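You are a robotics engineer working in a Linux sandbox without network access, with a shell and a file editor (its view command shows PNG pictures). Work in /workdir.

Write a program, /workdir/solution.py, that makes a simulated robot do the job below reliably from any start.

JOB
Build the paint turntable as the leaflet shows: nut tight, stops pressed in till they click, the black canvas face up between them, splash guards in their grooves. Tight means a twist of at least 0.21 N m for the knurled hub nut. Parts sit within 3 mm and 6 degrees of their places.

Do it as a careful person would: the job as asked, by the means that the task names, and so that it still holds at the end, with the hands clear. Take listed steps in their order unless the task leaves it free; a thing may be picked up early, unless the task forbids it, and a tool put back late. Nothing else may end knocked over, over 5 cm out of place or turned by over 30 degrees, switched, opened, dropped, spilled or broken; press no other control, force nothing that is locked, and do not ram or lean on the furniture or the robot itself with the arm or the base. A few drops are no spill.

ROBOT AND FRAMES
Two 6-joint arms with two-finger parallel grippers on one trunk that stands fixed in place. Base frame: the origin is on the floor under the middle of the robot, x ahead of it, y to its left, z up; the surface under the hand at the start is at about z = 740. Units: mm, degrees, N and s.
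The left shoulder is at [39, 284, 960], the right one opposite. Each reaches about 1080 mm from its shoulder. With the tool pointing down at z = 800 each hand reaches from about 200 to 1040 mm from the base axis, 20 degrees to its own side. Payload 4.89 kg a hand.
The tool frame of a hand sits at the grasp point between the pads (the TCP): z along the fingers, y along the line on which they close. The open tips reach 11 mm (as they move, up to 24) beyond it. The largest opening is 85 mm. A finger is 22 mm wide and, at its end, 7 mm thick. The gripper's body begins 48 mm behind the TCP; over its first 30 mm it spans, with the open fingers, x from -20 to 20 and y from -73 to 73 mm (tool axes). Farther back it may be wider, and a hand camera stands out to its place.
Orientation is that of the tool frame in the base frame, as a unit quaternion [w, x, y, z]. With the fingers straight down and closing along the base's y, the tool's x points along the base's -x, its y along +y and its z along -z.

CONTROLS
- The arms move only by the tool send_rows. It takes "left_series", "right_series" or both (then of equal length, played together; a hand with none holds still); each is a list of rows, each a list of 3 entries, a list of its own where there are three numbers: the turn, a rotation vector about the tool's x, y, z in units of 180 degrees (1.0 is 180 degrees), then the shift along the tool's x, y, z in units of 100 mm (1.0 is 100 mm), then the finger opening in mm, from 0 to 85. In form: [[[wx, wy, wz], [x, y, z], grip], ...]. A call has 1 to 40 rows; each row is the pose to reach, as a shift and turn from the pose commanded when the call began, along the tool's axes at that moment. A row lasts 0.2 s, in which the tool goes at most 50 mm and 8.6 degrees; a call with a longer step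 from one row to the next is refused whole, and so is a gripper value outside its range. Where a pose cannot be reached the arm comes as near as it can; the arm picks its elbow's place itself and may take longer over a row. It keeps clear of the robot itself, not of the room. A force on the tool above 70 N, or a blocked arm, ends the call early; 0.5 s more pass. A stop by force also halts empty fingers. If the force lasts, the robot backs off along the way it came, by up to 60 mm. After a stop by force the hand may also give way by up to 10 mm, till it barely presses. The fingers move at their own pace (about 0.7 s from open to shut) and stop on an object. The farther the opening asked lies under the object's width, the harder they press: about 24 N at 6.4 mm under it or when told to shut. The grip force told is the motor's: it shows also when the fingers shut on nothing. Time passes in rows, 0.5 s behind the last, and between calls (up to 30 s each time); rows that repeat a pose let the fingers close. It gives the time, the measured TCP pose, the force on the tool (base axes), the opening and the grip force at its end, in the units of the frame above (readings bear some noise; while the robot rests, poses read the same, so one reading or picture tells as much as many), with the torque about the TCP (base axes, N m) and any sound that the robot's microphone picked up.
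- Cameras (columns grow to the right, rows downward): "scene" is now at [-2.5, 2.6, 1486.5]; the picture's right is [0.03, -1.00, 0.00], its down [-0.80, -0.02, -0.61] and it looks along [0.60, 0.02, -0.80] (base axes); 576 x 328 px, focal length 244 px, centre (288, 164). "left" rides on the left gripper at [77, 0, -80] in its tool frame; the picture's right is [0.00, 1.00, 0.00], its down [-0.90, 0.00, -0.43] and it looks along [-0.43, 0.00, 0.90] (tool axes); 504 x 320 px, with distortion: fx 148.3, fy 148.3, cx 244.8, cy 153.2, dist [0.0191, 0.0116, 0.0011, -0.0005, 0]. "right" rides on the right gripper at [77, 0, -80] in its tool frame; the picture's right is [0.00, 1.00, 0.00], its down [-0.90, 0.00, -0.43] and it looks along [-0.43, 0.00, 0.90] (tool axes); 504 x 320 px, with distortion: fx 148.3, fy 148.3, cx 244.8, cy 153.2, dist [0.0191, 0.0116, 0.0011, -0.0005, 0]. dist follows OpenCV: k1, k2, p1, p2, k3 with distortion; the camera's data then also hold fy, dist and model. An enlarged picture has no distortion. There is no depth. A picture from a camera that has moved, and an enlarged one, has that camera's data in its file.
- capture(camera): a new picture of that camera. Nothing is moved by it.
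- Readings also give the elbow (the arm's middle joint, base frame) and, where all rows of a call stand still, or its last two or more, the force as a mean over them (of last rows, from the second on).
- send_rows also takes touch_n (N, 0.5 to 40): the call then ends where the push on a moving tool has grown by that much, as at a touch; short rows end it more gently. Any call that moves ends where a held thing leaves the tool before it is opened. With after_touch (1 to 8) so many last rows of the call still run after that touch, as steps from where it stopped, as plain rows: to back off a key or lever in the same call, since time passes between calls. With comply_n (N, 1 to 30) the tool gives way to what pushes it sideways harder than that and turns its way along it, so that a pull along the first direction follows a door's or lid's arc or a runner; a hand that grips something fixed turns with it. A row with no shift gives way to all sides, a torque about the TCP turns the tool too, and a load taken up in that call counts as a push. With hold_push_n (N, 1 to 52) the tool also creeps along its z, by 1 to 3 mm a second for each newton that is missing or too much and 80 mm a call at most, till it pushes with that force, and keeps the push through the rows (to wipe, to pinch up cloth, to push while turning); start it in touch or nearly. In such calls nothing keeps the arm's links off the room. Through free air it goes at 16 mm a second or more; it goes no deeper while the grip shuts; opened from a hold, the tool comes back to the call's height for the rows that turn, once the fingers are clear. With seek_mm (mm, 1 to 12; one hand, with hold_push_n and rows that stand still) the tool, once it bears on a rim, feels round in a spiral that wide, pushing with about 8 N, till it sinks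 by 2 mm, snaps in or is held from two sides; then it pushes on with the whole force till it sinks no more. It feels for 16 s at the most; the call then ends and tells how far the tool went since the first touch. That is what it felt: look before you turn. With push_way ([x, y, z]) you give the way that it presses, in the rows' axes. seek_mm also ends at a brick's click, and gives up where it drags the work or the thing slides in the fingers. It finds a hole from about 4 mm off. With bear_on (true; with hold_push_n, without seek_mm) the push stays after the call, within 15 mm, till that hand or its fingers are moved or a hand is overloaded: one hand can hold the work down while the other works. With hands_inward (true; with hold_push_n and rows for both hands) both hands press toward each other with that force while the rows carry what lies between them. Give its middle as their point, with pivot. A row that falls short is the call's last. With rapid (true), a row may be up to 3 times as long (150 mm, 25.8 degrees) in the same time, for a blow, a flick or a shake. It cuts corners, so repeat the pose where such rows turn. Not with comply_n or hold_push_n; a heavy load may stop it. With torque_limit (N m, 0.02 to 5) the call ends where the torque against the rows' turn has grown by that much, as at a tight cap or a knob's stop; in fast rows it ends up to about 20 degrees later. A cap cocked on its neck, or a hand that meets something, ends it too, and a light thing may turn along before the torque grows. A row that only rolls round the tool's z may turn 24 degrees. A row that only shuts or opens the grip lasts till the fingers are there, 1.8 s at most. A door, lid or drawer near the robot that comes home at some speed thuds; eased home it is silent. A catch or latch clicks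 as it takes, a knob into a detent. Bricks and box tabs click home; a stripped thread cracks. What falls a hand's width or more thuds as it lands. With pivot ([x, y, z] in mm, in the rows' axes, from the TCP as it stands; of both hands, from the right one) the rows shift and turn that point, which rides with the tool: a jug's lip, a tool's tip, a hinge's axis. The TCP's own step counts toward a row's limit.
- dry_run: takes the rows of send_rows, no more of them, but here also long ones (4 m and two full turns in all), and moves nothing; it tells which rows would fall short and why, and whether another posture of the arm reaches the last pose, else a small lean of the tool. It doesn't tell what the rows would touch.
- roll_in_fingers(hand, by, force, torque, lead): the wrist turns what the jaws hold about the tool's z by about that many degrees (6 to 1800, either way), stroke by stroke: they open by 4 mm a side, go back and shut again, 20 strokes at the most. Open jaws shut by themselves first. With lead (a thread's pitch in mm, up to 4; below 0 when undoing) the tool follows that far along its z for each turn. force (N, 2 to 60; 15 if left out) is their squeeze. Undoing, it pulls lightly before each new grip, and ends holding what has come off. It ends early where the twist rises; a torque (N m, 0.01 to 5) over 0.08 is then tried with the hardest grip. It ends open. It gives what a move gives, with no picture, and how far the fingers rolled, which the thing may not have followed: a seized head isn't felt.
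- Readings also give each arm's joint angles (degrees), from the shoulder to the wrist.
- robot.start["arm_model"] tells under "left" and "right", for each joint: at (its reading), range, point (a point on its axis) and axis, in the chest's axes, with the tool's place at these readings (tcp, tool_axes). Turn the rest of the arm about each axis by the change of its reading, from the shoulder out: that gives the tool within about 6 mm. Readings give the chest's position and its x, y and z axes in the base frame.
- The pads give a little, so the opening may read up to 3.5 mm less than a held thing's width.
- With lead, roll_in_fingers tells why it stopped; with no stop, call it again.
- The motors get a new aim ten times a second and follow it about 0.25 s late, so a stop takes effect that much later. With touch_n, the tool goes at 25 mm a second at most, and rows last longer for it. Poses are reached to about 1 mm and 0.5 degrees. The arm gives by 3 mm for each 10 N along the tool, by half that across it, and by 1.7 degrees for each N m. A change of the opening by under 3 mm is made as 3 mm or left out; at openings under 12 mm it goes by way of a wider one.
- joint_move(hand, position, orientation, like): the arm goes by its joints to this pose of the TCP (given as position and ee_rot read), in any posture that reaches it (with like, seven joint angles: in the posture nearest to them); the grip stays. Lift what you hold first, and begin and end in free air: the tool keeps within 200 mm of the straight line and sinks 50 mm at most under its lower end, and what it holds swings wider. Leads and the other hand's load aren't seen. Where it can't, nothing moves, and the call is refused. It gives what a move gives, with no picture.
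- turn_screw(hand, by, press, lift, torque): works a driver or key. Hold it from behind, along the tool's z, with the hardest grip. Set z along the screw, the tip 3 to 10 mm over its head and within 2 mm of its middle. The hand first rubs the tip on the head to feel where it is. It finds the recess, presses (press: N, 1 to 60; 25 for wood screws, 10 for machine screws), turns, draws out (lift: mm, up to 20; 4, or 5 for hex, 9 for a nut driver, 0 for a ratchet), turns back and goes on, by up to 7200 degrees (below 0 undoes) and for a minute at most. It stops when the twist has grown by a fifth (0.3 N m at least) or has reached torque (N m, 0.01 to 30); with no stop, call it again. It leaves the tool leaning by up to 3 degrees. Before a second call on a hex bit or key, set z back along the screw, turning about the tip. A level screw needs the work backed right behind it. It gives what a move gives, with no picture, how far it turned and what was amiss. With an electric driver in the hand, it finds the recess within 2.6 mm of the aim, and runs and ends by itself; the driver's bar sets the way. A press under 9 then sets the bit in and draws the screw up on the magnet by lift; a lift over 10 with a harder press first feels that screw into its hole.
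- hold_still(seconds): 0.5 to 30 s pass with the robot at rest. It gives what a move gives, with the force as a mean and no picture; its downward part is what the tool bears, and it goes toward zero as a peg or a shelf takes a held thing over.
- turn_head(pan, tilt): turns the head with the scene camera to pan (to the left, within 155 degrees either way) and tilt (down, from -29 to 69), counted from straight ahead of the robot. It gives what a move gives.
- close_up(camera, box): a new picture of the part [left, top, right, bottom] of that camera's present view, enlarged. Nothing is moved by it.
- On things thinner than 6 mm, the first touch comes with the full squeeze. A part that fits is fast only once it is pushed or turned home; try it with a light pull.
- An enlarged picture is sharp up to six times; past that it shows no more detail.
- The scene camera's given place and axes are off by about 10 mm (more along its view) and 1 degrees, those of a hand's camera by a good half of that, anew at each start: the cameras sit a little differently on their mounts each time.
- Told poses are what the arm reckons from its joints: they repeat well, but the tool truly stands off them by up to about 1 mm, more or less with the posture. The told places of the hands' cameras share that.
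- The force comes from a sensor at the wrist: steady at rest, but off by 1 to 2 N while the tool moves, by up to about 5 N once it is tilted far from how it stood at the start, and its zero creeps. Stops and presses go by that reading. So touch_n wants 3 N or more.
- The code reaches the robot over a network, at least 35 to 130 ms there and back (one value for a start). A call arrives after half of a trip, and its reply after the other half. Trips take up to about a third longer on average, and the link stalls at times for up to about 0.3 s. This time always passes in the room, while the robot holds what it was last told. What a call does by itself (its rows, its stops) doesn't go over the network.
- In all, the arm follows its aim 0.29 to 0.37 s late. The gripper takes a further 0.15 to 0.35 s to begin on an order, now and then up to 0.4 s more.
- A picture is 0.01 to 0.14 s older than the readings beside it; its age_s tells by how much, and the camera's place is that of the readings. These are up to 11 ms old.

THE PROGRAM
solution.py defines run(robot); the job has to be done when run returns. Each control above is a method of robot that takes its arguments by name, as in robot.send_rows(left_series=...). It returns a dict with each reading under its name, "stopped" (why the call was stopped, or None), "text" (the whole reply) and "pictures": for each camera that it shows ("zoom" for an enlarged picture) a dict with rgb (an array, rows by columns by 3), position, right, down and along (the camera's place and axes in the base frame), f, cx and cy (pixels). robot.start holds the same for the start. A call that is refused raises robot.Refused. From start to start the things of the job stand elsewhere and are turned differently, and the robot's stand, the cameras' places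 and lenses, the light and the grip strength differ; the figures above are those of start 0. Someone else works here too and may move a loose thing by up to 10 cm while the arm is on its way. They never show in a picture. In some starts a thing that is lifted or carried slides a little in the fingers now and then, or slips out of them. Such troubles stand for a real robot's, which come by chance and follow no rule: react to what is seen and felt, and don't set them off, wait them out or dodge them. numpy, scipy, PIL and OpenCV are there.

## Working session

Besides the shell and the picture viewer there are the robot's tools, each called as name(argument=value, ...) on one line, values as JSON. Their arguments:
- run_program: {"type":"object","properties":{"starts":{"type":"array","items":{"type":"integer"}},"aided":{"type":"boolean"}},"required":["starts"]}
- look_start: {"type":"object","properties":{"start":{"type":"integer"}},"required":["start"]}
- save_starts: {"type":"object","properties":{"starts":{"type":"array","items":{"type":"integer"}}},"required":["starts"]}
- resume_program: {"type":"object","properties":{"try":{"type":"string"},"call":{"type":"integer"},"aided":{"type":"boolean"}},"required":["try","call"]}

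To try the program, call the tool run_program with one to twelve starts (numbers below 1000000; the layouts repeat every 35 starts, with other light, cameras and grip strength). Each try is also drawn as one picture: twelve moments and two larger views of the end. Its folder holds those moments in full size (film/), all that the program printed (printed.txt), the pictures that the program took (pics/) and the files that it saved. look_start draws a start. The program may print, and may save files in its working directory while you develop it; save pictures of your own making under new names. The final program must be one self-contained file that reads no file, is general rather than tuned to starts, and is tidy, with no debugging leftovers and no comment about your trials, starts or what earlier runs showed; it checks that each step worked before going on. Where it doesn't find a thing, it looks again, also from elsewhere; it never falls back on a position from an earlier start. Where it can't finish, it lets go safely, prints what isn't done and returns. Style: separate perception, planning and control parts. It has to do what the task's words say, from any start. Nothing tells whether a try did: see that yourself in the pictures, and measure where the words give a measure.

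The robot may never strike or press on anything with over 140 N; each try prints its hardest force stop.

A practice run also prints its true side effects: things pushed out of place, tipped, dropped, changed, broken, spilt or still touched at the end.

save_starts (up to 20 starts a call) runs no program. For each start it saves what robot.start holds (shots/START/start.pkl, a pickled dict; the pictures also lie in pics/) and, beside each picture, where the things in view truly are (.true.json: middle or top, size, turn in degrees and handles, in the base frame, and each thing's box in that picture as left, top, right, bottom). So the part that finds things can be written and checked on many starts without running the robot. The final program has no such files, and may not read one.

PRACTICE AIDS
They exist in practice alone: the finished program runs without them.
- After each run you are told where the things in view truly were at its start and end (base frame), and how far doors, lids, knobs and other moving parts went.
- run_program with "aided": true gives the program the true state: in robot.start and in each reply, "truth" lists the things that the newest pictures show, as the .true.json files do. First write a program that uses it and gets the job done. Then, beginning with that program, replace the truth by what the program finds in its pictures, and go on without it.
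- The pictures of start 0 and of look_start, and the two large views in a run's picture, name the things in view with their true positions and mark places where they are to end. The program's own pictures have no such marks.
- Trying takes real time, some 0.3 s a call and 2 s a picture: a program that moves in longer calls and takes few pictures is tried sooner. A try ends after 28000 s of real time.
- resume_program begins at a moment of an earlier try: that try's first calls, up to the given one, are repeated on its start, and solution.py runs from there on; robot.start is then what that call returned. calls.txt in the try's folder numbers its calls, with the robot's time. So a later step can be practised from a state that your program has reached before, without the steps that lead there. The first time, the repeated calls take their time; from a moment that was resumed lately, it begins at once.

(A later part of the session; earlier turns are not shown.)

View /workdir/v/a.png

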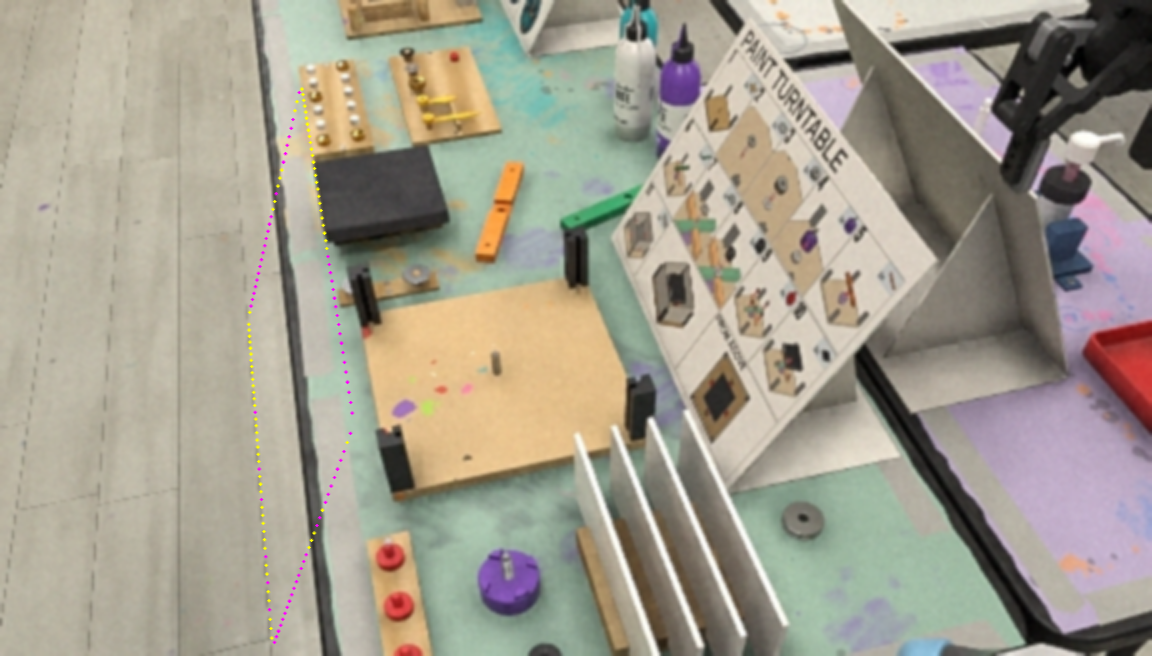

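```bash
cd /workdir; ls; wc -l src/*.py; cat src/a_head.py src/b_geom.py src/c_kit.py
```

```text
cal.pkl
dev.py
dev_tail.py
dv.py
exp_lib.py
lib0.py
meas.py
mk_exp.sh
mont.py
pics
reach_lib.py
reach_test.py
reach_test2.py
runs
shots
solution.py
src
start0
t1.py
t2.py
t3.py
t4.py
t5.py
t6.py
t7.py
t8.py
truth_list.py
v
   15 src/a_head.py
  159 src/b_geom.py
  170 src/c_kit.py
  259 src/d_see.py
  110 src/e_kin.py
  313 src/f_plan.py
  194 src/g_control.py
  228 src/h_look.py
 1448 total
"""Builds the paint turntable of the leaflet with two arms and their hand cameras.

Parts of this file: geometry, perception, planning, control, and the job's steps.
Units are mm, degrees, N and s; places are in the robot's base frame.
"""
import functools
import itertools
import math

import cv2
import numpy as np
from scipy.optimize import least_squares
from scipy.spatial.distance import cdist
from scipy.spatial.transform import Rotation

# ======================================================================================
# Geometry
# ======================================================================================

EX, EY, EZ = np.eye(3)
TOOL_DOWN = np.diag([-1.0, 1.0, -1.0])


def vec(*values):
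    return np.array(values, float)


def unit(v):
    return v / np.linalg.norm(v, axis=-1, keepdims=True)


def rot(rotvec):
    """Rotation matrix of a rotation vector in degrees."""
    return Rotation.from_rotvec(rotvec, degrees=True).as_matrix()


def rotvec_of(R):
    return Rotation.from_matrix(R).as_rotvec(degrees=True)


def heading(yaw):
    return vec(math.cos(math.radians(yaw)), math.sin(math.radians(yaw)), 0.0)


def wrap(angle, period=360.0):
    return (angle + period / 2) % period - period / 2


class Pose:
    """A rigid placement: axes R and origin p."""

    def __init__(self, p=(0.0, 0.0, 0.0), R=None):
        self.p = np.array(p, float)
        self.R = np.eye(3) if R is None else np.array(R, float)

    def __matmul__(self, other):
        return Pose(self.p + self.R @ other.p, self.R @ other.R)

    def __call__(self, points):
        return np.asarray(points, float) @ self.R.T + self.p

    def inv(self):
        return Pose(-self.R.T @ self.p, self.R.T)

    def shifted(self, by):
        return Pose(self.p + by, self.R)

    def raised(self, dz):
        return self.shifted(dz * EZ)

    def at_height(self, z):
        return self.raised(z - self.p[2])

    def turned(self, rotvec, about=None):
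        """Turned by a rotation vector of the outer frame, about a point (its own origin by default)."""
        about = self.p if about is None else about
        Q = rot(rotvec)
        return Pose(about + Q @ (self.p - about), Q @ self.R)

    def toward(self, other, t):
        return Pose(self.p + t * (other.p - self.p), self.R @ rot(t * rotvec_of(self.R.T @ other.R)))

    def gap(self, other):
        """Distance and angle to another pose."""
        return np.linalg.norm(other.p - self.p), np.linalg.norm(rotvec_of(self.R.T @ other.R))

    def levelled(self):
        return upright(*self.p, self.yaw)

    @property
    def yaw(self):
        return bearing_of(self.R[:, 0])

    @property
    def tilt(self):
        return math.degrees(math.acos(np.clip(self.R[2, 2], -1, 1)))


def upright(x, y, z, yaw=0.0):
    return Pose((x, y, z), rot(yaw * EZ))


def tool_down(p, yaw=0.0, lean=0.0):
    """A tool pointing down, its camera on the side opposite to heading(yaw), its tip leant toward that heading."""
    return Pose(p, rot(yaw * EZ) @ rot(-lean * EY) @ TOOL_DOWN)


def tool_level(p, yaw, pitch, camera_side):
    """A tool pointing along heading(yaw) and pitched down, its fingers one over the other."""
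    z, y = heading(yaw), camera_side * EZ
    return Pose(p, rot(pitch * np.cross(EZ, z)) @ np.c_[np.cross(y, z), y, z])


def bearing_of(v):
    return math.degrees(math.atan2(v[1], v[0]))


def flat(v):
    return v * vec(1, 1, 0)


class Solid:
    """A box with half sizes along the axes of a pose or, if round, the cylinder about its z axis that fits in it."""

    def __init__(self, pose, half, is_round=False):
        self.pose, self.half, self.is_round = pose, np.array(half, float), is_round

    def placed(self, pose):
        return Solid(pose @ self.pose, self.half, self.is_round)

    def grown(self, by):
        return Solid(self.pose, self.half + by, self.is_round)

    def hides(self, eye, points, slack=0.15):
        """Which of the points lie behind this solid, as seen from the eye."""
        o, d = (eye - self.pose.p) @ self.pose.R, (points - eye) @ self.pose.R
        d, half = np.where(np.abs(d) < 1e-9, 1e-9, d), self.half - slack
        near, far = (-half - o) / d, (half - o) / d
        enter, leave = np.minimum(near, far).max(axis=1), np.maximum(near, far).min(axis=1)
        if self.is_round:
            a, b = (d[:, :2] ** 2).sum(axis=1), d[:, :2] @ o[:2]
            root = np.sqrt(np.maximum(b * b - a * (o[:2] @ o[:2] - half[0] ** 2), 0))
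            enter, leave = np.maximum(enter, (-b - root) / a), np.minimum(leave, (-b + root) / a)
        return np.maximum(enter, 0) < np.minimum(leave, 1)


class Solids:
    """Many solids, stacked for measuring distances."""

    def __init__(self, solids):
        self.p, self.R = np.array([s.pose.p for s in solids]), np.array([s.pose.R for s in solids])
        self.half, self.is_round = np.array([s.half for s in solids]), np.array([s.is_round for s in solids])

    def distances(self, points):
        """The distance of each point from each solid, below 0 inside it; a row for each solid."""
        q = np.abs((points - self.p[:, None]) @ self.R)
        q[self.is_round, :, 0] = np.hypot(q[self.is_round, :, 0], q[self.is_round, :, 1])
        q[self.is_round, :, 1] = 0
        d = q - self.half[:, None]
        return np.sqrt((np.maximum(d, 0) ** 2).sum(axis=-1)) + np.minimum(d.max(axis=-1), 0)


def block(low, high):
    return Solid(Pose(np.add(low, high) / 2), np.abs(np.subtract(high, low)) / 2)


def slab(half_x, half_y, low, high, x=0.0, y=0.0):
    return block((x - half_x, y - half_y, low), (x + half_x, y + half_y, high))


def drum(radius, low, high):
    return Solid(Pose((0, 0, (low + high) / 2)), (radius, radius, (high - low) / 2), True)


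# ======================================================================================
# The kit: each shape has its origin in the middle of its foot
# ======================================================================================

TABLE_Z = 740.0
PLATE_TOP, SPINDLE_TOP, POST_TOP, GROOVE = 17.0, 47.0, 87.0, 122.5
HUB_DECK, STUD_TOP, BAR_HEIGHT, STOP_CIRCLE, NUT_PITCH = 24.0, 57.0, 14.0, 82.0, 1.5
QUARTERS = (0.0, 90.0, 180.0, 270.0)


def ring(radius, z, x=0.0, y=0.0):
    """Edge samples, as rows of place and direction, round a level circle."""
    t = np.linspace(0, 2 * math.pi, int(12 + 3 * radius), endpoint=False)
    return np.c_[x + radius * np.cos(t), y + radius * np.sin(t), np.full(len(t), z), -np.sin(t), np.cos(t), 0 * t]


def line(start, end, spacing):
    start, way = np.array(start, float), np.subtract(end, start)
    count = max(2, round(np.linalg.norm(way) / spacing))
    t = (np.arange(count) + 1.0) / (count + 1)
    return np.c_[start + t[:, None] * way, np.tile(unit(way), (count, 1))]


def outline(corners, z, spacing):
    return np.vstack([line((*a, z), (*b, z), spacing) for a, b in zip(corners, [*corners[1:], corners[0]])])


def rectangle(half_x, half_y, x=0.0, y=0.0):
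    return [(x + half_x, y + half_y), (x - half_x, y + half_y), (x - half_x, y - half_y), (x + half_x, y - half_y)]


def prism(corners, low, high, spacing):
    uprights = [line((*c, low), (*c, high), spacing) for c in corners]
    return np.vstack([outline(corners, low, spacing), outline(corners, high, spacing), *uprights])


def placed_edges(edges, pose):
    return np.c_[pose(edges[:, :3]), edges[:, 3:] @ pose.R.T]


def four_times(edges):
    return np.vstack([placed_edges(edges, upright(0, 0, 0, yaw)) for yaw in QUARTERS])


class Shape:
    """What a kind of thing looks like and what room it takes.

    face is the solid whose top shows its colour, period the turn after which it looks the same (0 if round),
    barrels are upright round walls (radius, low, high) whose outline depends on where they are seen from.
    """

    def __init__(self, name, colour, period, solids, edges, barrels=(), face=None):
        self.name, self.colour, self.period = name, colour, period
        self.solids, self.edges, self.barrels = solids, np.vstack(edges), barrels
        self.height = self.edges[:, 2].max()
        self.radius = np.hypot(self.edges[:, 0], self.edges[:, 1]).max()
        self._describe_face(face or solids[0])

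    def _describe_face(self, face):
        """Places to sample when searching: the face's core, spots all over it, its rim from inside and outside."""
        half, circle = face.half, np.array([heading(30.0 * k) for k in range(12)])
        self.detail, self.apart = min(half[:2].max() / 14, half[:2].min(), 3.5), np.maximum(1.2 * half, 8)
        self.core = face.pose(0.72 * half[:2].min() * circle[::2] + half[2] * EZ)
        if face.is_round:
            spots, rim, outward = np.vstack([0.6 * circle, 0.82 * circle]), circle, circle
        else:
            spots = np.array([(x, y, 0) for x in np.linspace(-0.92, 0.92, 12) for y in (-0.7, 0, 0.7)])
            outward = np.repeat(circle[::3], 2, axis=0)
            rim = outward + np.cross(EZ, outward) * np.tile([[0.4], [-0.4]], (4, 1))
        self.spots = face.pose((spots + EZ) * half)
        self.inside = face.pose((rim + EZ) * half - outward * np.minimum(3.0, 0.6 * half))
        self.outside = face.pose((rim + EZ) * half + outward * 3.5)
        points, normal = self.edges[:, :3], face.pose.R[:, 2]
        hidden = np.any([s.hides(face.pose(1e4 * EZ), points + 0.3 * normal) for s in self.solids], axis=0)
        on_top = ((points - face.pose.p) @ normal > half[2] - 0.8) & (np.abs(self.edges[:, 3:] @ normal) < 0.5)
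        self.crest = self.edges[on_top & ~hidden]

    def edges_from(self, eye):
        """All edge samples, with the outlines of round walls for an eye in the shape's frame."""
        found, bearing = [self.edges], bearing_of(eye)
        for radius, low, high in self.barrels:
            if math.hypot(eye[0], eye[1]) > 1.5 * radius:
                spread = math.degrees(math.acos(radius / math.hypot(eye[0], eye[1])))
                for foot in (radius * heading(bearing + spread), radius * heading(bearing - spread)):
                    found.append(line(foot + low * EZ, foot + high * EZ, 2.0))
        return np.vstack(found)


def _base():
    half = [(110.6, 110.6), (119.25, 110.6), (119.25, 117.6), (125.75, 117.6), (125.75, 110.6), (134.2, 110.6)]
    top = half + [(134.2, 134.2)] + [c[::-1] for c in half[:0:-1]]
    post = [outline(top, POST_TOP, 3.0)]
    post += [line((*c, PLATE_TOP), (*c, POST_TOP), 9.0) for c in rectangle(11.85, 11.85, GROOVE, GROOVE)]
    post += [line((134, -110, PLATE_TOP), (134, 110, PLATE_TOP), 6.0)]
    solids = [slab(134, 134, 0, PLATE_TOP), drum(5, PLATE_TOP, SPINDLE_TOP - 3),
              drum(3.2, PLATE_TOP, SPINDLE_TOP)]
    solids += [slab(11.8, 11.8, PLATE_TOP, POST_TOP, x, y) for x, y in rectangle(GROOVE, GROOVE)]
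    return Shape("base", "wood", 90, solids, [four_times(np.vstack(post)), ring(3.2, SPINDLE_TOP)],
                 [(5, PLATE_TOP + 14, SPINDLE_TOP - 4)])


def _hub():
    lug = [(13.2, 13.2), (23.5, 13.2), (19.0, 19.0), (13.2, 23.5)]
    lugs = four_times(np.vstack([outline(lug, 30, 1.5), line((13.2, 13.2, 24), (23.5, 13.2, 24), 2.0),
                                 line((13.2, 13.2, 24), (13.2, 23.5, 24), 2.0)]))
    solids = [drum(27.8, 0, HUB_DECK - 0.4), drum(5, HUB_DECK, STUD_TOP - 4),
              drum(3, HUB_DECK, STUD_TOP)]
    solids += [slab(3.5, 3.5, HUB_DECK, 30, x, y) for x, y in rectangle(16.7, 16.7)]
    return Shape("hub", "purple", 90, solids, [ring(28, 0.3), ring(27.9, HUB_DECK - 0.4), lugs, ring(3.0, STUD_TOP)],
                 [(28, 1, HUB_DECK - 1), (5, 32, STUD_TOP - 5)])


def _bar(colour, notch_up):
    flat, notched = (0.0, BAR_HEIGHT) if notch_up else (BAR_HEIGHT, 0.0)
    middle = BAR_HEIGHT / 2
    edges = [outline(rectangle(100, 12), flat, 4.0), outline(rectangle(12.5, 12), middle, 3.0),
             ring(5.8, flat), ring(5.8, middle)]
    solids = [slab(12.5, 12, flat, middle)]
    for side in (1, -1):
        edges += [outline(rectangle(43.75, 12, side * 56.25), notched, 4.0)]
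        edges += [ring(3.6, z, side * STOP_CIRCLE) for z in (0.0, BAR_HEIGHT)]
        edges += [line((side * 100, y, 0), (side * 100, y, BAR_HEIGHT), 3.0) for y in (12, -12)]
        solids += [slab(43.75, 12, 0, BAR_HEIGHT, side * 56.25)]
    return Shape(colour + " cross arm", colour, 180, solids, edges, face=slab(100, 12, 0, BAR_HEIGHT))


def _disc(name, colour, radius, bore, height):
    edges = [ring(radius, height), ring(bore, height), ring(radius, 0)]
    return Shape(name, colour, 0, [drum(radius, 0, height)], edges,
                 [(radius, 1, height - 1)] if height > 5 else [])


def _leaflet():
    """The board leans back from its foot, which runs along x; it faces +y."""
    board = Pose((0, 0, 0), rot(-63.0 * EX)) @ Pose((0, -152, 0))
    edges = placed_edges(outline(rectangle(216, 152), 0, 10.0), board)
    return Shape("leaflet", "paper", 360, [slab(216, 152, -3, 0).placed(board)], [edges])


def _board(name, colour, period, half_x, half_y, height, spacing):
    return Shape(name, colour, period, [slab(half_x, half_y, 0, height)],
                 [prism(rectangle(half_x, half_y), 0, height, spacing)])


BASE, HUB, LEAFLET = _base(), _hub(), _leaflet()
ORANGE_BAR, GREEN_BAR = _bar("orange", True), _bar("green", False)
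WASHER = _disc("washer", "steel", 17.0, 5.7, 2.0)
BEARING = _disc("thrust bearing", "steel", 20.0, 5.9, 11.0)
NUT = _disc("hub nut", "black", 15.9, 5.5, 14.0)
STOP = Shape("stop", "red", 0, [drum(12.8, 0, 10), drum(5, 10, 21),
                                drum(2.85, 10, 24), drum(3.5, -10, 0)],
             [ring(12.9, 0), ring(12.8, 10), ring(2.85, 24)], [(13, 1, 9), (5, 12, 20)])
CANVAS = _board("canvas", "black", 90, 75, 75, 18, 5.0)
GUARD = _board("splash guard", "white", 180, 117, 2.5, 95, 5.0)
GUARD.edges = np.vstack([GUARD.edges] + [line((x, -2.5, 95), (x, 2.5, 95), 0.6) for x in (117, -117)])


class Thing:
    """A thing of some shape where it is believed to be, and the thing that it is mounted on."""

    def __init__(self, shape, pose):
        self.shape, self.pose, self.parent = shape, pose, None

    def solids(self):
        return [s.placed(self.pose) for s in self.shape.solids]

    def rides_on(self, other):
        return self is other or (self.parent is not None and self.parent.rides_on(other))
```

```bash
cd /workdir; cat src/d_see.py src/e_kin.py
```

```text
# ======================================================================================
# Perception: finding the kit's shapes in pictures
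# ======================================================================================

FREE = 50.0
RESTING = vec(FREE, FREE, 0.4, 0.15, 0.15, FREE)
UNSURE = vec(FREE, FREE, 6.0, 1.0, 1.0, FREE)

# hue and its tolerance, range of saturation, range of brightness against that of the picture
COLOURS = {
    "wood": (36, 16, (0.16, 0.58), (0.5, 9)), "orange": (27, 14, (0.47, 9), (0.5, 9)),
    "green": (148, 22, (0.36, 9), (0.25, 9)), "purple": (268, 22, (0.32, 9), (0.25, 9)),
    "red": (358, 14, (0.52, 9), (0.35, 9)), "black": (0, 360, (-9, 0.45), (-9, 0.62)),
    "steel": (0, 360, (-9, 0.22), (0.45, 9)), "white": (0, 360, (-9, 0.2), (1.0, 9)),
    "paper": (0, 360, (-9, 0.3), (0.7, 9))}


def nudged(pose, x, axes=np.eye(3)):
    """A pose shifted by x[:3] and turned by x[3:], both along the given axes."""
    return pose.turned(axes @ x[3:]).shifted(axes @ x[:3])


def sample(image, pixels):
    pixels = np.asarray(pixels, np.float32)
    blocks = [cv2.remap(image, block, None, cv2.INTER_LINEAR, borderMode=cv2.BORDER_REPLICATE)
              for block in np.array_split(pixels, 1 + len(pixels) // 30000)]
    return np.concatenate(blocks)


def within(value, limits, softness):
    return np.clip(0.5 + np.minimum(value - limits[0], limits[1] - value) / softness, 0, 1)


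def unhidden(eye, points, solids):
    """Which of the points none of the solids hides from the eye."""
    seen = np.ones(len(points), bool)
    if len(points) and len(solids):
        middle = points.mean(axis=0)
        spread, way = np.linalg.norm(points - middle, axis=1).max(), middle - eye
        centres = np.array([s.pose.p for s in solids]) - eye
        off_line = centres - np.clip(centres @ way / (way @ way), 0, 1)[:, None] * way
        for k in np.flatnonzero(np.linalg.norm(off_line, axis=1) - spread
                                < np.linalg.norm([s.half for s in solids], axis=1)):
            seen &= ~solids[k].hides(eye, points)
    return seen


class View:
    """An undistorted picture, its camera, and the robot's own solids that may hide things in it."""

    def __init__(self, picture, correction=Pose(), blockers=(), brightness=None):
        axes = np.c_[picture["right"], picture["down"], picture["along"]]
        self.told = Pose(picture["position"], Rotation.from_matrix(axes).as_matrix())
        self.camera, self.blockers = self.told @ correction, list(blockers)
        self.f, self.centre = picture["f"], vec(picture["cx"], picture["cy"]) - 0.5
        self.rgb = cv2.GaussianBlur(np.asarray(picture["rgb"], np.float32) / 255, (0, 0), 0.8)
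        self.lab = cv2.cvtColor(self.rgb, cv2.COLOR_RGB2Lab)
        self.hsv = cv2.cvtColor(self.rgb, cv2.COLOR_RGB2HSV)
        self.size = vec(*self.lab.shape[1::-1])
        self.faint = 0.35 + 1.6 * np.median(np.linalg.norm(np.gradient(self.lab, axis=0), axis=-1))
        self.brightness = brightness or float(np.percentile(self.hsv[..., 2], 60))

    def project(self, points, camera=None):
        camera = camera or self.camera
        q = (points - camera.p) @ camera.R
        return self.centre + self.f * q[..., :2] / np.maximum(q[..., 2:], 1e-3)

    def covers(self, pixels, border=2.0):
        return np.all((pixels >= border) & (pixels <= self.size - 1 - border), axis=-1)

    def shows(self, points, solids=()):
        """Which of the points lie in the picture and behind nothing."""
        seen = self.covers(self.project(points))
        seen[seen] = unhidden(self.camera.p, points[seen], [*self.blockers, *solids])
        return seen

    def pixel_size(self, point):
        return max((point - self.camera.p) @ self.camera.R[:, 2], 40.0) / self.f

    def tint(self, colour):
        """How much each pixel looks like a colour, from 0 to 1."""
        hue, tolerance, saturation, brightness = COLOURS[colour]
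        return (within(wrap(self.hsv[..., 0] - hue), (-tolerance, tolerance), 8)
                * within(self.hsv[..., 1], saturation, 0.12)
                * within(self.hsv[..., 2] / self.brightness, brightness, 0.25)).astype(np.float32)

    def edge_field(self, blur):
        """The direction across the edge at each pixel as a doubled angle, weighted by how plain the edge is."""
        dy, dx = np.gradient(cv2.GaussianBlur(self.lab, (0, 0), blur), axis=(0, 1))
        xx, yy, xy = (dx * dx).sum(axis=-1), (dy * dy).sum(axis=-1), (dx * dy).sum(axis=-1)
        slope = np.sqrt(xx + yy) + 1e-6
        return (np.dstack([xx - yy, 2 * xy]) / (slope * (slope + 3.0 / math.hypot(1, blur)))[..., None]).astype("f4")

    def edge_offsets(self, pixels, normals, width):
        """For each sample, the offset along its normal to the likeliest edge nearby, and how plain that edge is."""
        steps = np.arange(-math.ceil(2.5 * width) - 2, math.ceil(2.5 * width) + 2.1, 0.5)
        across = pixels[:, None] + steps[:, None] * normals[:, None]
        along = normals[:, None, ::-1] * vec(1, -1)
        profile = sum(sample(self.lab, across + t * along) for t in (-1.2, 0.0, 1.2)) / 3
        slope = np.linalg.norm(profile[:, 2:] - profile[:, :-2], axis=-1)
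        before, here, after, steps = slope[:, :-2], slope[:, 1:-1], slope[:, 2:], steps[2:-2]
        merit = ((here >= before) & (here > after)) * np.sqrt(here) * np.exp(-0.5 * (steps / (1.3 * width)) ** 2)
        merit *= here ** 2 / (here ** 2 + self.faint ** 2)
        pick = np.arange(len(pixels)), merit.argmax(axis=1)
        a, b, c = before[pick], here[pick], after[pick]
        offsets = steps[pick[1]] + np.clip(0.25 * (a - c) / np.minimum(a - 2 * b + c, -1e-6), -0.5, 0.5)
        return offsets, (merit[pick] > 0) * b ** 4 / (b ** 4 + self.faint ** 4)


class Match:
    """The visible edges of a shape at a pose, paired with the edges in a view."""

    def __init__(self, view, shape, pose, others, width):
        edges = shape.edges_from(pose.inv()(view.camera.p))
        edges = edges[unhidden(pose.inv()(view.camera.p), edges[:, :3], shape.solids)]
        seen = view.shows(pose(edges[:, :3]), others)
        edges, self.shown = edges[seen], seen.mean()
        pixels = view.project(pose(edges[:, :3]))
        ways = view.project(pose(edges[:, :3] + 0.1 * edges[:, 3:])) - pixels
        plain = np.linalg.norm(ways, axis=1) > 0.02 / view.pixel_size(pose.p)
        self.view, self.points, self.count = view, edges[plain, :3], int(plain.sum())
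        self.normals = unit(ways[plain])[:, ::-1] * vec(-1, 1)
        self.offsets, self.weights = np.zeros(0), np.zeros(0)
        if self.count:
            self.offsets, self.weights = view.edge_offsets(pixels[plain], self.normals, width)
        self.targets = (pixels[plain] * self.normals).sum(axis=1) + self.offsets
        self.tolerance = max(0.9, 0.25 / view.pixel_size(pose.p))

    def errors(self, pose, camera=None):
        return (self.view.project(pose(self.points), camera) * self.normals).sum(axis=1) - self.targets

    def agreement(self, errors):
        """How many samples have an edge right where they should."""
        return float((self.weights / (1 + (errors / self.tolerance) ** 4)).sum())


class Fit:
    """A pose with the share of its visible edges that the views bear out, and of its face that has its colour."""

    def __init__(self, views, shape, pose, others):
        self.pose, self.matches = pose, [Match(view, shape, pose, others, 1.5) for view in views]
        self.count, self.shown = sum(m.count for m in self.matches), max(m.shown for m in self.matches)
        self.support = sum(m.agreement(m.offsets) for m in self.matches) / max(self.count, 20)
        spots, own, tints = pose(shape.spots), [s.placed(pose) for s in shape.solids], []
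        for view in views:
            seen = view.shows(spots, [*own, *others])
            tints += list(sample(view.tint(shape.colour), view.project(spots)[None])[0, seen])
        self.colour = float(np.mean(tints)) if tints else 0.6
        self.merit = self.support * min(1.0, 0.3 + self.colour)


def refine(views, shape, guess, spread=RESTING, others=(), capture=2.5, axes=np.eye(3)):
    """Fits the shape's edges to those in the views; spread is the doubt of the guess along and about the axes."""
    if not shape.period:
        spread = np.where(np.abs(np.r_[0, 0, 0, guess.R[:, 2] @ axes]) > 0.9, 0.01, spread)
    x = np.zeros(6)
    for share in (1.0, 0.7, 0.45, 0.3, 0.15, 0.0, 0.0):
        pose, rows, errors, weights, widths = nudged(guess, x, axes), [], [], [], []
        probes = [nudged(guess, x + 0.01 * e, axes) for e in np.eye(6)]
        for view in views:
            width = min(max(share * capture / view.pixel_size(pose.p), 1.2), 14.0)
            match = Match(view, shape, pose, others, width)
            errors.append(match.errors(pose))
            rows.append(np.array([match.errors(probe) - errors[-1] for probe in probes]).T / 0.01)
            weights.append(match.weights * min(1.0, 30 / max(match.count, 1)) / (0.3 * width) ** 2)
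            widths.append(np.full(match.count, 0.6 * width))
        J, error, weight, width = map(np.concatenate, (rows, errors, weights, widths))
        step = np.zeros(6)
        for _ in range(4):
            w = weight / (1 + ((error + J @ step) / width) ** 2) ** 2
            step = -np.linalg.solve(J.T @ (w[:, None] * J) + np.diag(spread ** -2), J.T @ (w * error) + x / spread ** 2)
        x += step
    return Fit(views, shape, nudged(guess, x, axes), others)


def thinned(rows, count):
    return rows[np.unique(np.linspace(0, len(rows) - 1, count).astype(int))]


def rough_poses(view, shape, guess, reach, turn, count, others):
    """The likeliest poses as high as the guess and within reach and turn of it, by colour and edge directions."""
    pixel = view.pixel_size(guess.p)
    step = max(1.3 * pixel, shape.detail)
    ticks = step * np.arange(-(reach // step), reach // step + 1)
    places = np.stack(np.meshgrid(ticks, ticks, 0), axis=-1).reshape(-1, 3)
    places = guess.levelled()(places[np.linalg.norm(places, axis=1) <= reach])
    spin = min(turn, shape.period / 2)
    turns = np.linspace(-spin, spin, 1 + 2 * math.ceil(math.radians(spin) * shape.radius / step))
    axes = np.array([rot(t * EZ) @ guess.R for t in turns])
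    tint = view.tint(shape.colour)

    def colour_at(points):
        pixels = view.project(points)
        return np.where(view.covers(pixels), sample(tint, pixels), 0.3).mean(axis=1)

    core = colour_at(places[:, None] + shape.core @ guess.R.T)
    if reach > 2 * shape.apart[:2].min():
        core *= view.shows(places + guess.R @ shape.core.mean(axis=0), others)
    places = places[np.argsort(-core)[:max(int((core > 0.33).sum()), 50)][:max(300000 // len(axes), 2000)]]
    colour = np.concatenate([colour_at(places[:, None] + thinned(shape.spots, 14) @ R.T) for R in axes])
    best = np.argsort(-colour)[:40000]
    places, axes, colour = places[best % len(places)], axes[best // len(places)], colour[best]
    crest = thinned(shape.crest, 48)
    points = places[:, None] + crest[:, :3] @ axes.transpose(0, 2, 1)
    pixels = view.project(points)
    way = unit(view.project(points + 0.1 * crest[:, 3:] @ axes.transpose(0, 2, 1)) - pixels + 1e-9)
    field = sample(view.edge_field(max(0.5, 0.45 * step / pixel)), pixels) * view.covers(pixels)[..., None]
    edges = field[..., 0] * (way[..., 1] ** 2 - way[..., 0] ** 2) - field[..., 1] * 2 * way[..., 0] * way[..., 1]
    inside, outside = (colour_at(places[:, None] + rim @ axes.transpose(0, 2, 1))
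                       for rim in (shape.inside, shape.outside))
    score, found = edges.mean(axis=1) + 0.25 * colour + 0.3 * (inside - outside), []
    while len(found) < count and score.max() > 0.2:
        k = score.argmax()
        found.append(Pose(places[k], axes[k]))
        score[np.linalg.norm((places - places[k]) @ axes[k] / shape.apart, axis=1) < 1] = 0
    return found


def search(view, shape, guess, reach, turn=180.0, count=3, spread=RESTING, others=()):
    """Fits of a shape that stands as high as the guess and within reach of it, the best first."""
    capture = 1.3 * max(shape.detail, 1.3 * view.pixel_size(guess.p))
    fits = []
    for pose in rough_poses(view, shape, guess, reach, turn, count, others):
        tries = [refine([view], shape, pose, spread, others, capture)]
        if shape.period == 180 and tries[0].merit > 0.3:
            tries += [refine([view], shape, slid, spread, others, capture)
                      for slid in rough_poses(view, shape, tries[0].pose, min(reach, 70), 0, 1, ())]
        fits.append(max(tries, key=lambda fit: fit.merit))
    return sorted(fits, key=lambda fit: -fit.merit)


def mount_error(matches, pose):
    """From one camera's matches of a resting thing: the error of its mount, the thing's pose, the worst agreement."""
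    spread = vec(FREE, FREE, 0.15, 0.1, 0.1, FREE, 5.0, 5.0, 12.0, 0.6, 0.6, 0.6)

    def errors(x):
        return [m.errors(nudged(pose, x[:6]), m.view.told @ nudged(Pose(), x[6:])) for m in matches]

    def residuals(x):
        weighted = [e * np.sqrt(m.weights * min(1.0, 30 / max(m.count, 1)) / (1 + (m.offsets / m.tolerance) ** 4))
                    / (0.4 * m.tolerance) for m, e in zip(matches, errors(x))]
        return np.concatenate([*weighted, x / spread])

    x = least_squares(residuals, np.zeros(12), x_scale=spread).x
    worst = min(m.agreement(e / 2) / max(m.agreement(m.offsets), 1.0) for m, e in zip(matches, errors(x)))
    return nudged(Pose(), x[6:]), nudged(pose, x[:6]), worst


def gripper_blockers(opening):
    """Solids in the tool frame that hide things from the hand's own camera."""
    tip, half = tip_reach(opening), opening / 2
    solids = [block((-22, -40, -100), (22, 40, -52))]
    for side in (1, -1):
        solids += [block((-11.8, side * (half - 0.6), tip - 40), (11.8, side * (half + 8.5), tip + 0.8)),
                   block((-9, side * half, tip - 45), (9, side * (half + 16), tip - 6)),
                   block((-21, side * min(half, 15), -95), (21, side * 80, tip - 34))]
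    return solids


# ======================================================================================
# Planning: the arms' kinematics and clearances
# ======================================================================================

SHOULDER = vec(60.0, 420.0, 960.0)
UPPER_ARM, FOREARM, WRIST_LINK, HAND_LENGTH = 425.0, 392.0, 100.0, 242.0
UPPER_ARM_OFFSET, FOREARM_OFFSET, HAND_OFFSET = 138.0, 7.0, 134.0
JOINT_LOW = vec(-165, -90, 9, -62, -165, -171)
JOINT_HIGH = vec(165, 108, 160, 268, 165, 171)
MIRROR = {"left": vec(1, 1, 1), "right": vec(1, -1, 1)}


def tip_reach(opening):
    """How far the fingertips reach beyond the TCP."""
    return math.sqrt(57.15 ** 2 - (opening / 2 - 4.9) ** 2) - 32.0


def _arm_plane(swivel):
    """Returns the normal of the arm's plane and a function from an angle off the vertical to a direction in it."""
    out = heading(-swivel)
    return np.cross(EZ, out), lambda t: math.sin(math.radians(t)) * out + math.cos(math.radians(t)) * EZ


def _wrist_axes(q):
    normal, way = _arm_plane(q[0])
    slope = q[1] + q[2] - q[3] + 90
    z = math.sin(math.radians(q[4])) * way(slope + 90) - math.cos(math.radians(q[4])) * normal
    return way(slope), z


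def solve_joints(side, tool, flipped=False, near_roll=0.0):
    """The six joint angles for a tool pose, or None; flipped picks the wrist that lies over a level tool."""
    m = MIRROR[side]
    p, R = tool.p * m, tool.R * np.outer(m, m)
    wrist = p - HAND_LENGTH * R[:, 2] - SHOULDER
    span = math.hypot(wrist[0], wrist[1])
    if span < HAND_OFFSET + 40:
        return None
    swivel = -math.degrees(math.atan2(wrist[1], wrist[0]) + math.asin(HAND_OFFSET / span))
    normal, way = _arm_plane(swivel)
    sign = -1 if flipped else 1
    bend = sign * math.degrees(math.acos(np.clip(-R[:, 2] @ normal, -1, 1)))
    slope = math.degrees(math.atan2(sign * R[:, 2] @ way(90), sign * R[2, 2])) - 90
    end = wrist - WRIST_LINK * way(slope)
    r, h = end @ way(90), end[2]
    cosine = (r * r + h * h - UPPER_ARM ** 2 - FOREARM ** 2) / (2 * UPPER_ARM * FOREARM)
    if abs(cosine) > 1:
        return None
    elbow = math.acos(cosine)
    lift = math.atan2(r, h) - math.atan2(FOREARM * math.sin(elbow), UPPER_ARM + FOREARM * math.cos(elbow))
    lift, elbow = math.degrees(lift), math.degrees(elbow)
    pitch = wrap(lift + elbow + 90 - slope - 103) + 103
    x0 = -way(slope)
    roll = -math.degrees(math.atan2(R[:, 0] @ np.cross(R[:, 2], x0), R[:, 0] @ x0))
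    return vec(swivel, lift, elbow, pitch, bend, near_roll + wrap(roll - near_roll))


def tool_pose(side, q):
    """The tool pose at these joint angles."""
    normal, way = _arm_plane(q[0])
    a, z = _wrist_axes(q)
    p = (SHOULDER - HAND_OFFSET * normal + UPPER_ARM * way(q[1]) + FOREARM * way(q[1] + q[2])
         + WRIST_LINK * a + HAND_LENGTH * z)
    m = MIRROR[side]
    return Pose(p * m, np.c_[-a, np.cross(a, z), z] @ rot(-q[5] * EZ) * np.outer(m, m))


def joints_allowed(q):
    return q is not None and bool(np.all(q >= JOINT_LOW) and np.all(q <= JOINT_HIGH)) and q[4] > 7


def _chain(start, end, count, radius):
    return np.c_[np.linspace(start, end, count), np.full(count, radius)]


def link_balls(side, q):
    """Balls (x, y, z, radius) that cover the arm from the shoulder to the gripper's body."""
    normal, way = _arm_plane(q[0])
    a, z = _wrist_axes(q)
    upper = SHOULDER - UPPER_ARM_OFFSET * normal
    elbow = SHOULDER - FOREARM_OFFSET * normal + UPPER_ARM * way(q[1])
    w1 = elbow + FOREARM * way(q[1] + q[2])
    w2 = w1 - (HAND_OFFSET - FOREARM_OFFSET) * normal
    w3 = w2 + WRIST_LINK * a
    balls = np.vstack([
        _chain(upper, upper + UPPER_ARM * way(q[1]), 9, 60.0), _chain(elbow, w1, 15, 42.0),
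        _chain(w1 + 22 * normal, w2, 7, 42.0), _chain(w2 - 22 * a, w3, 6, 42.0),
        _chain(w3 - 32 * z, w3 + 112 * z, 9, 40.0)])
    balls[:, :3] *= MIRROR[side]
    return balls


@functools.lru_cache(maxsize=None)
def gripper_balls(opening):
    """Balls in the tool frame that cover the fingers, their links and the camera."""
    tip, half = tip_reach(opening), opening / 2
    knuckle = vec(0, 54 + 0.14 * opening, -72 - 0.09 * opening)
    parts = [_chain((x, half + 3.5, tip - 3.5), (x, half + 3.5, tip - 36), 6, 3.5) for x in (-7.5, 0, 7.5)]
    parts += [_chain((0, half + 7, tip - 13), (0, half + 8, tip - 40), 4, 6.5),
              _chain((0, half + 21, tip - 54), knuckle, 5, 13.0), _chain(knuckle, (0, 30, -88), 3, 12.0),
              _chain((0, 12, -70), (0, 24, -88), 2, 21.0)]
    finger = np.vstack(parts)
    extras = np.vstack([_chain((82, 0, -93), (45, 0, -114), 3, 19.0), _chain((-45, 0, -90), (-45, 0, -106), 2, 17.0)])
    return np.vstack([finger, finger * vec(1, -1, 1, 1), extras])


def placed_balls(balls, pose):
    return np.c_[pose(balls[:, :3]), balls[:, 3]]
```

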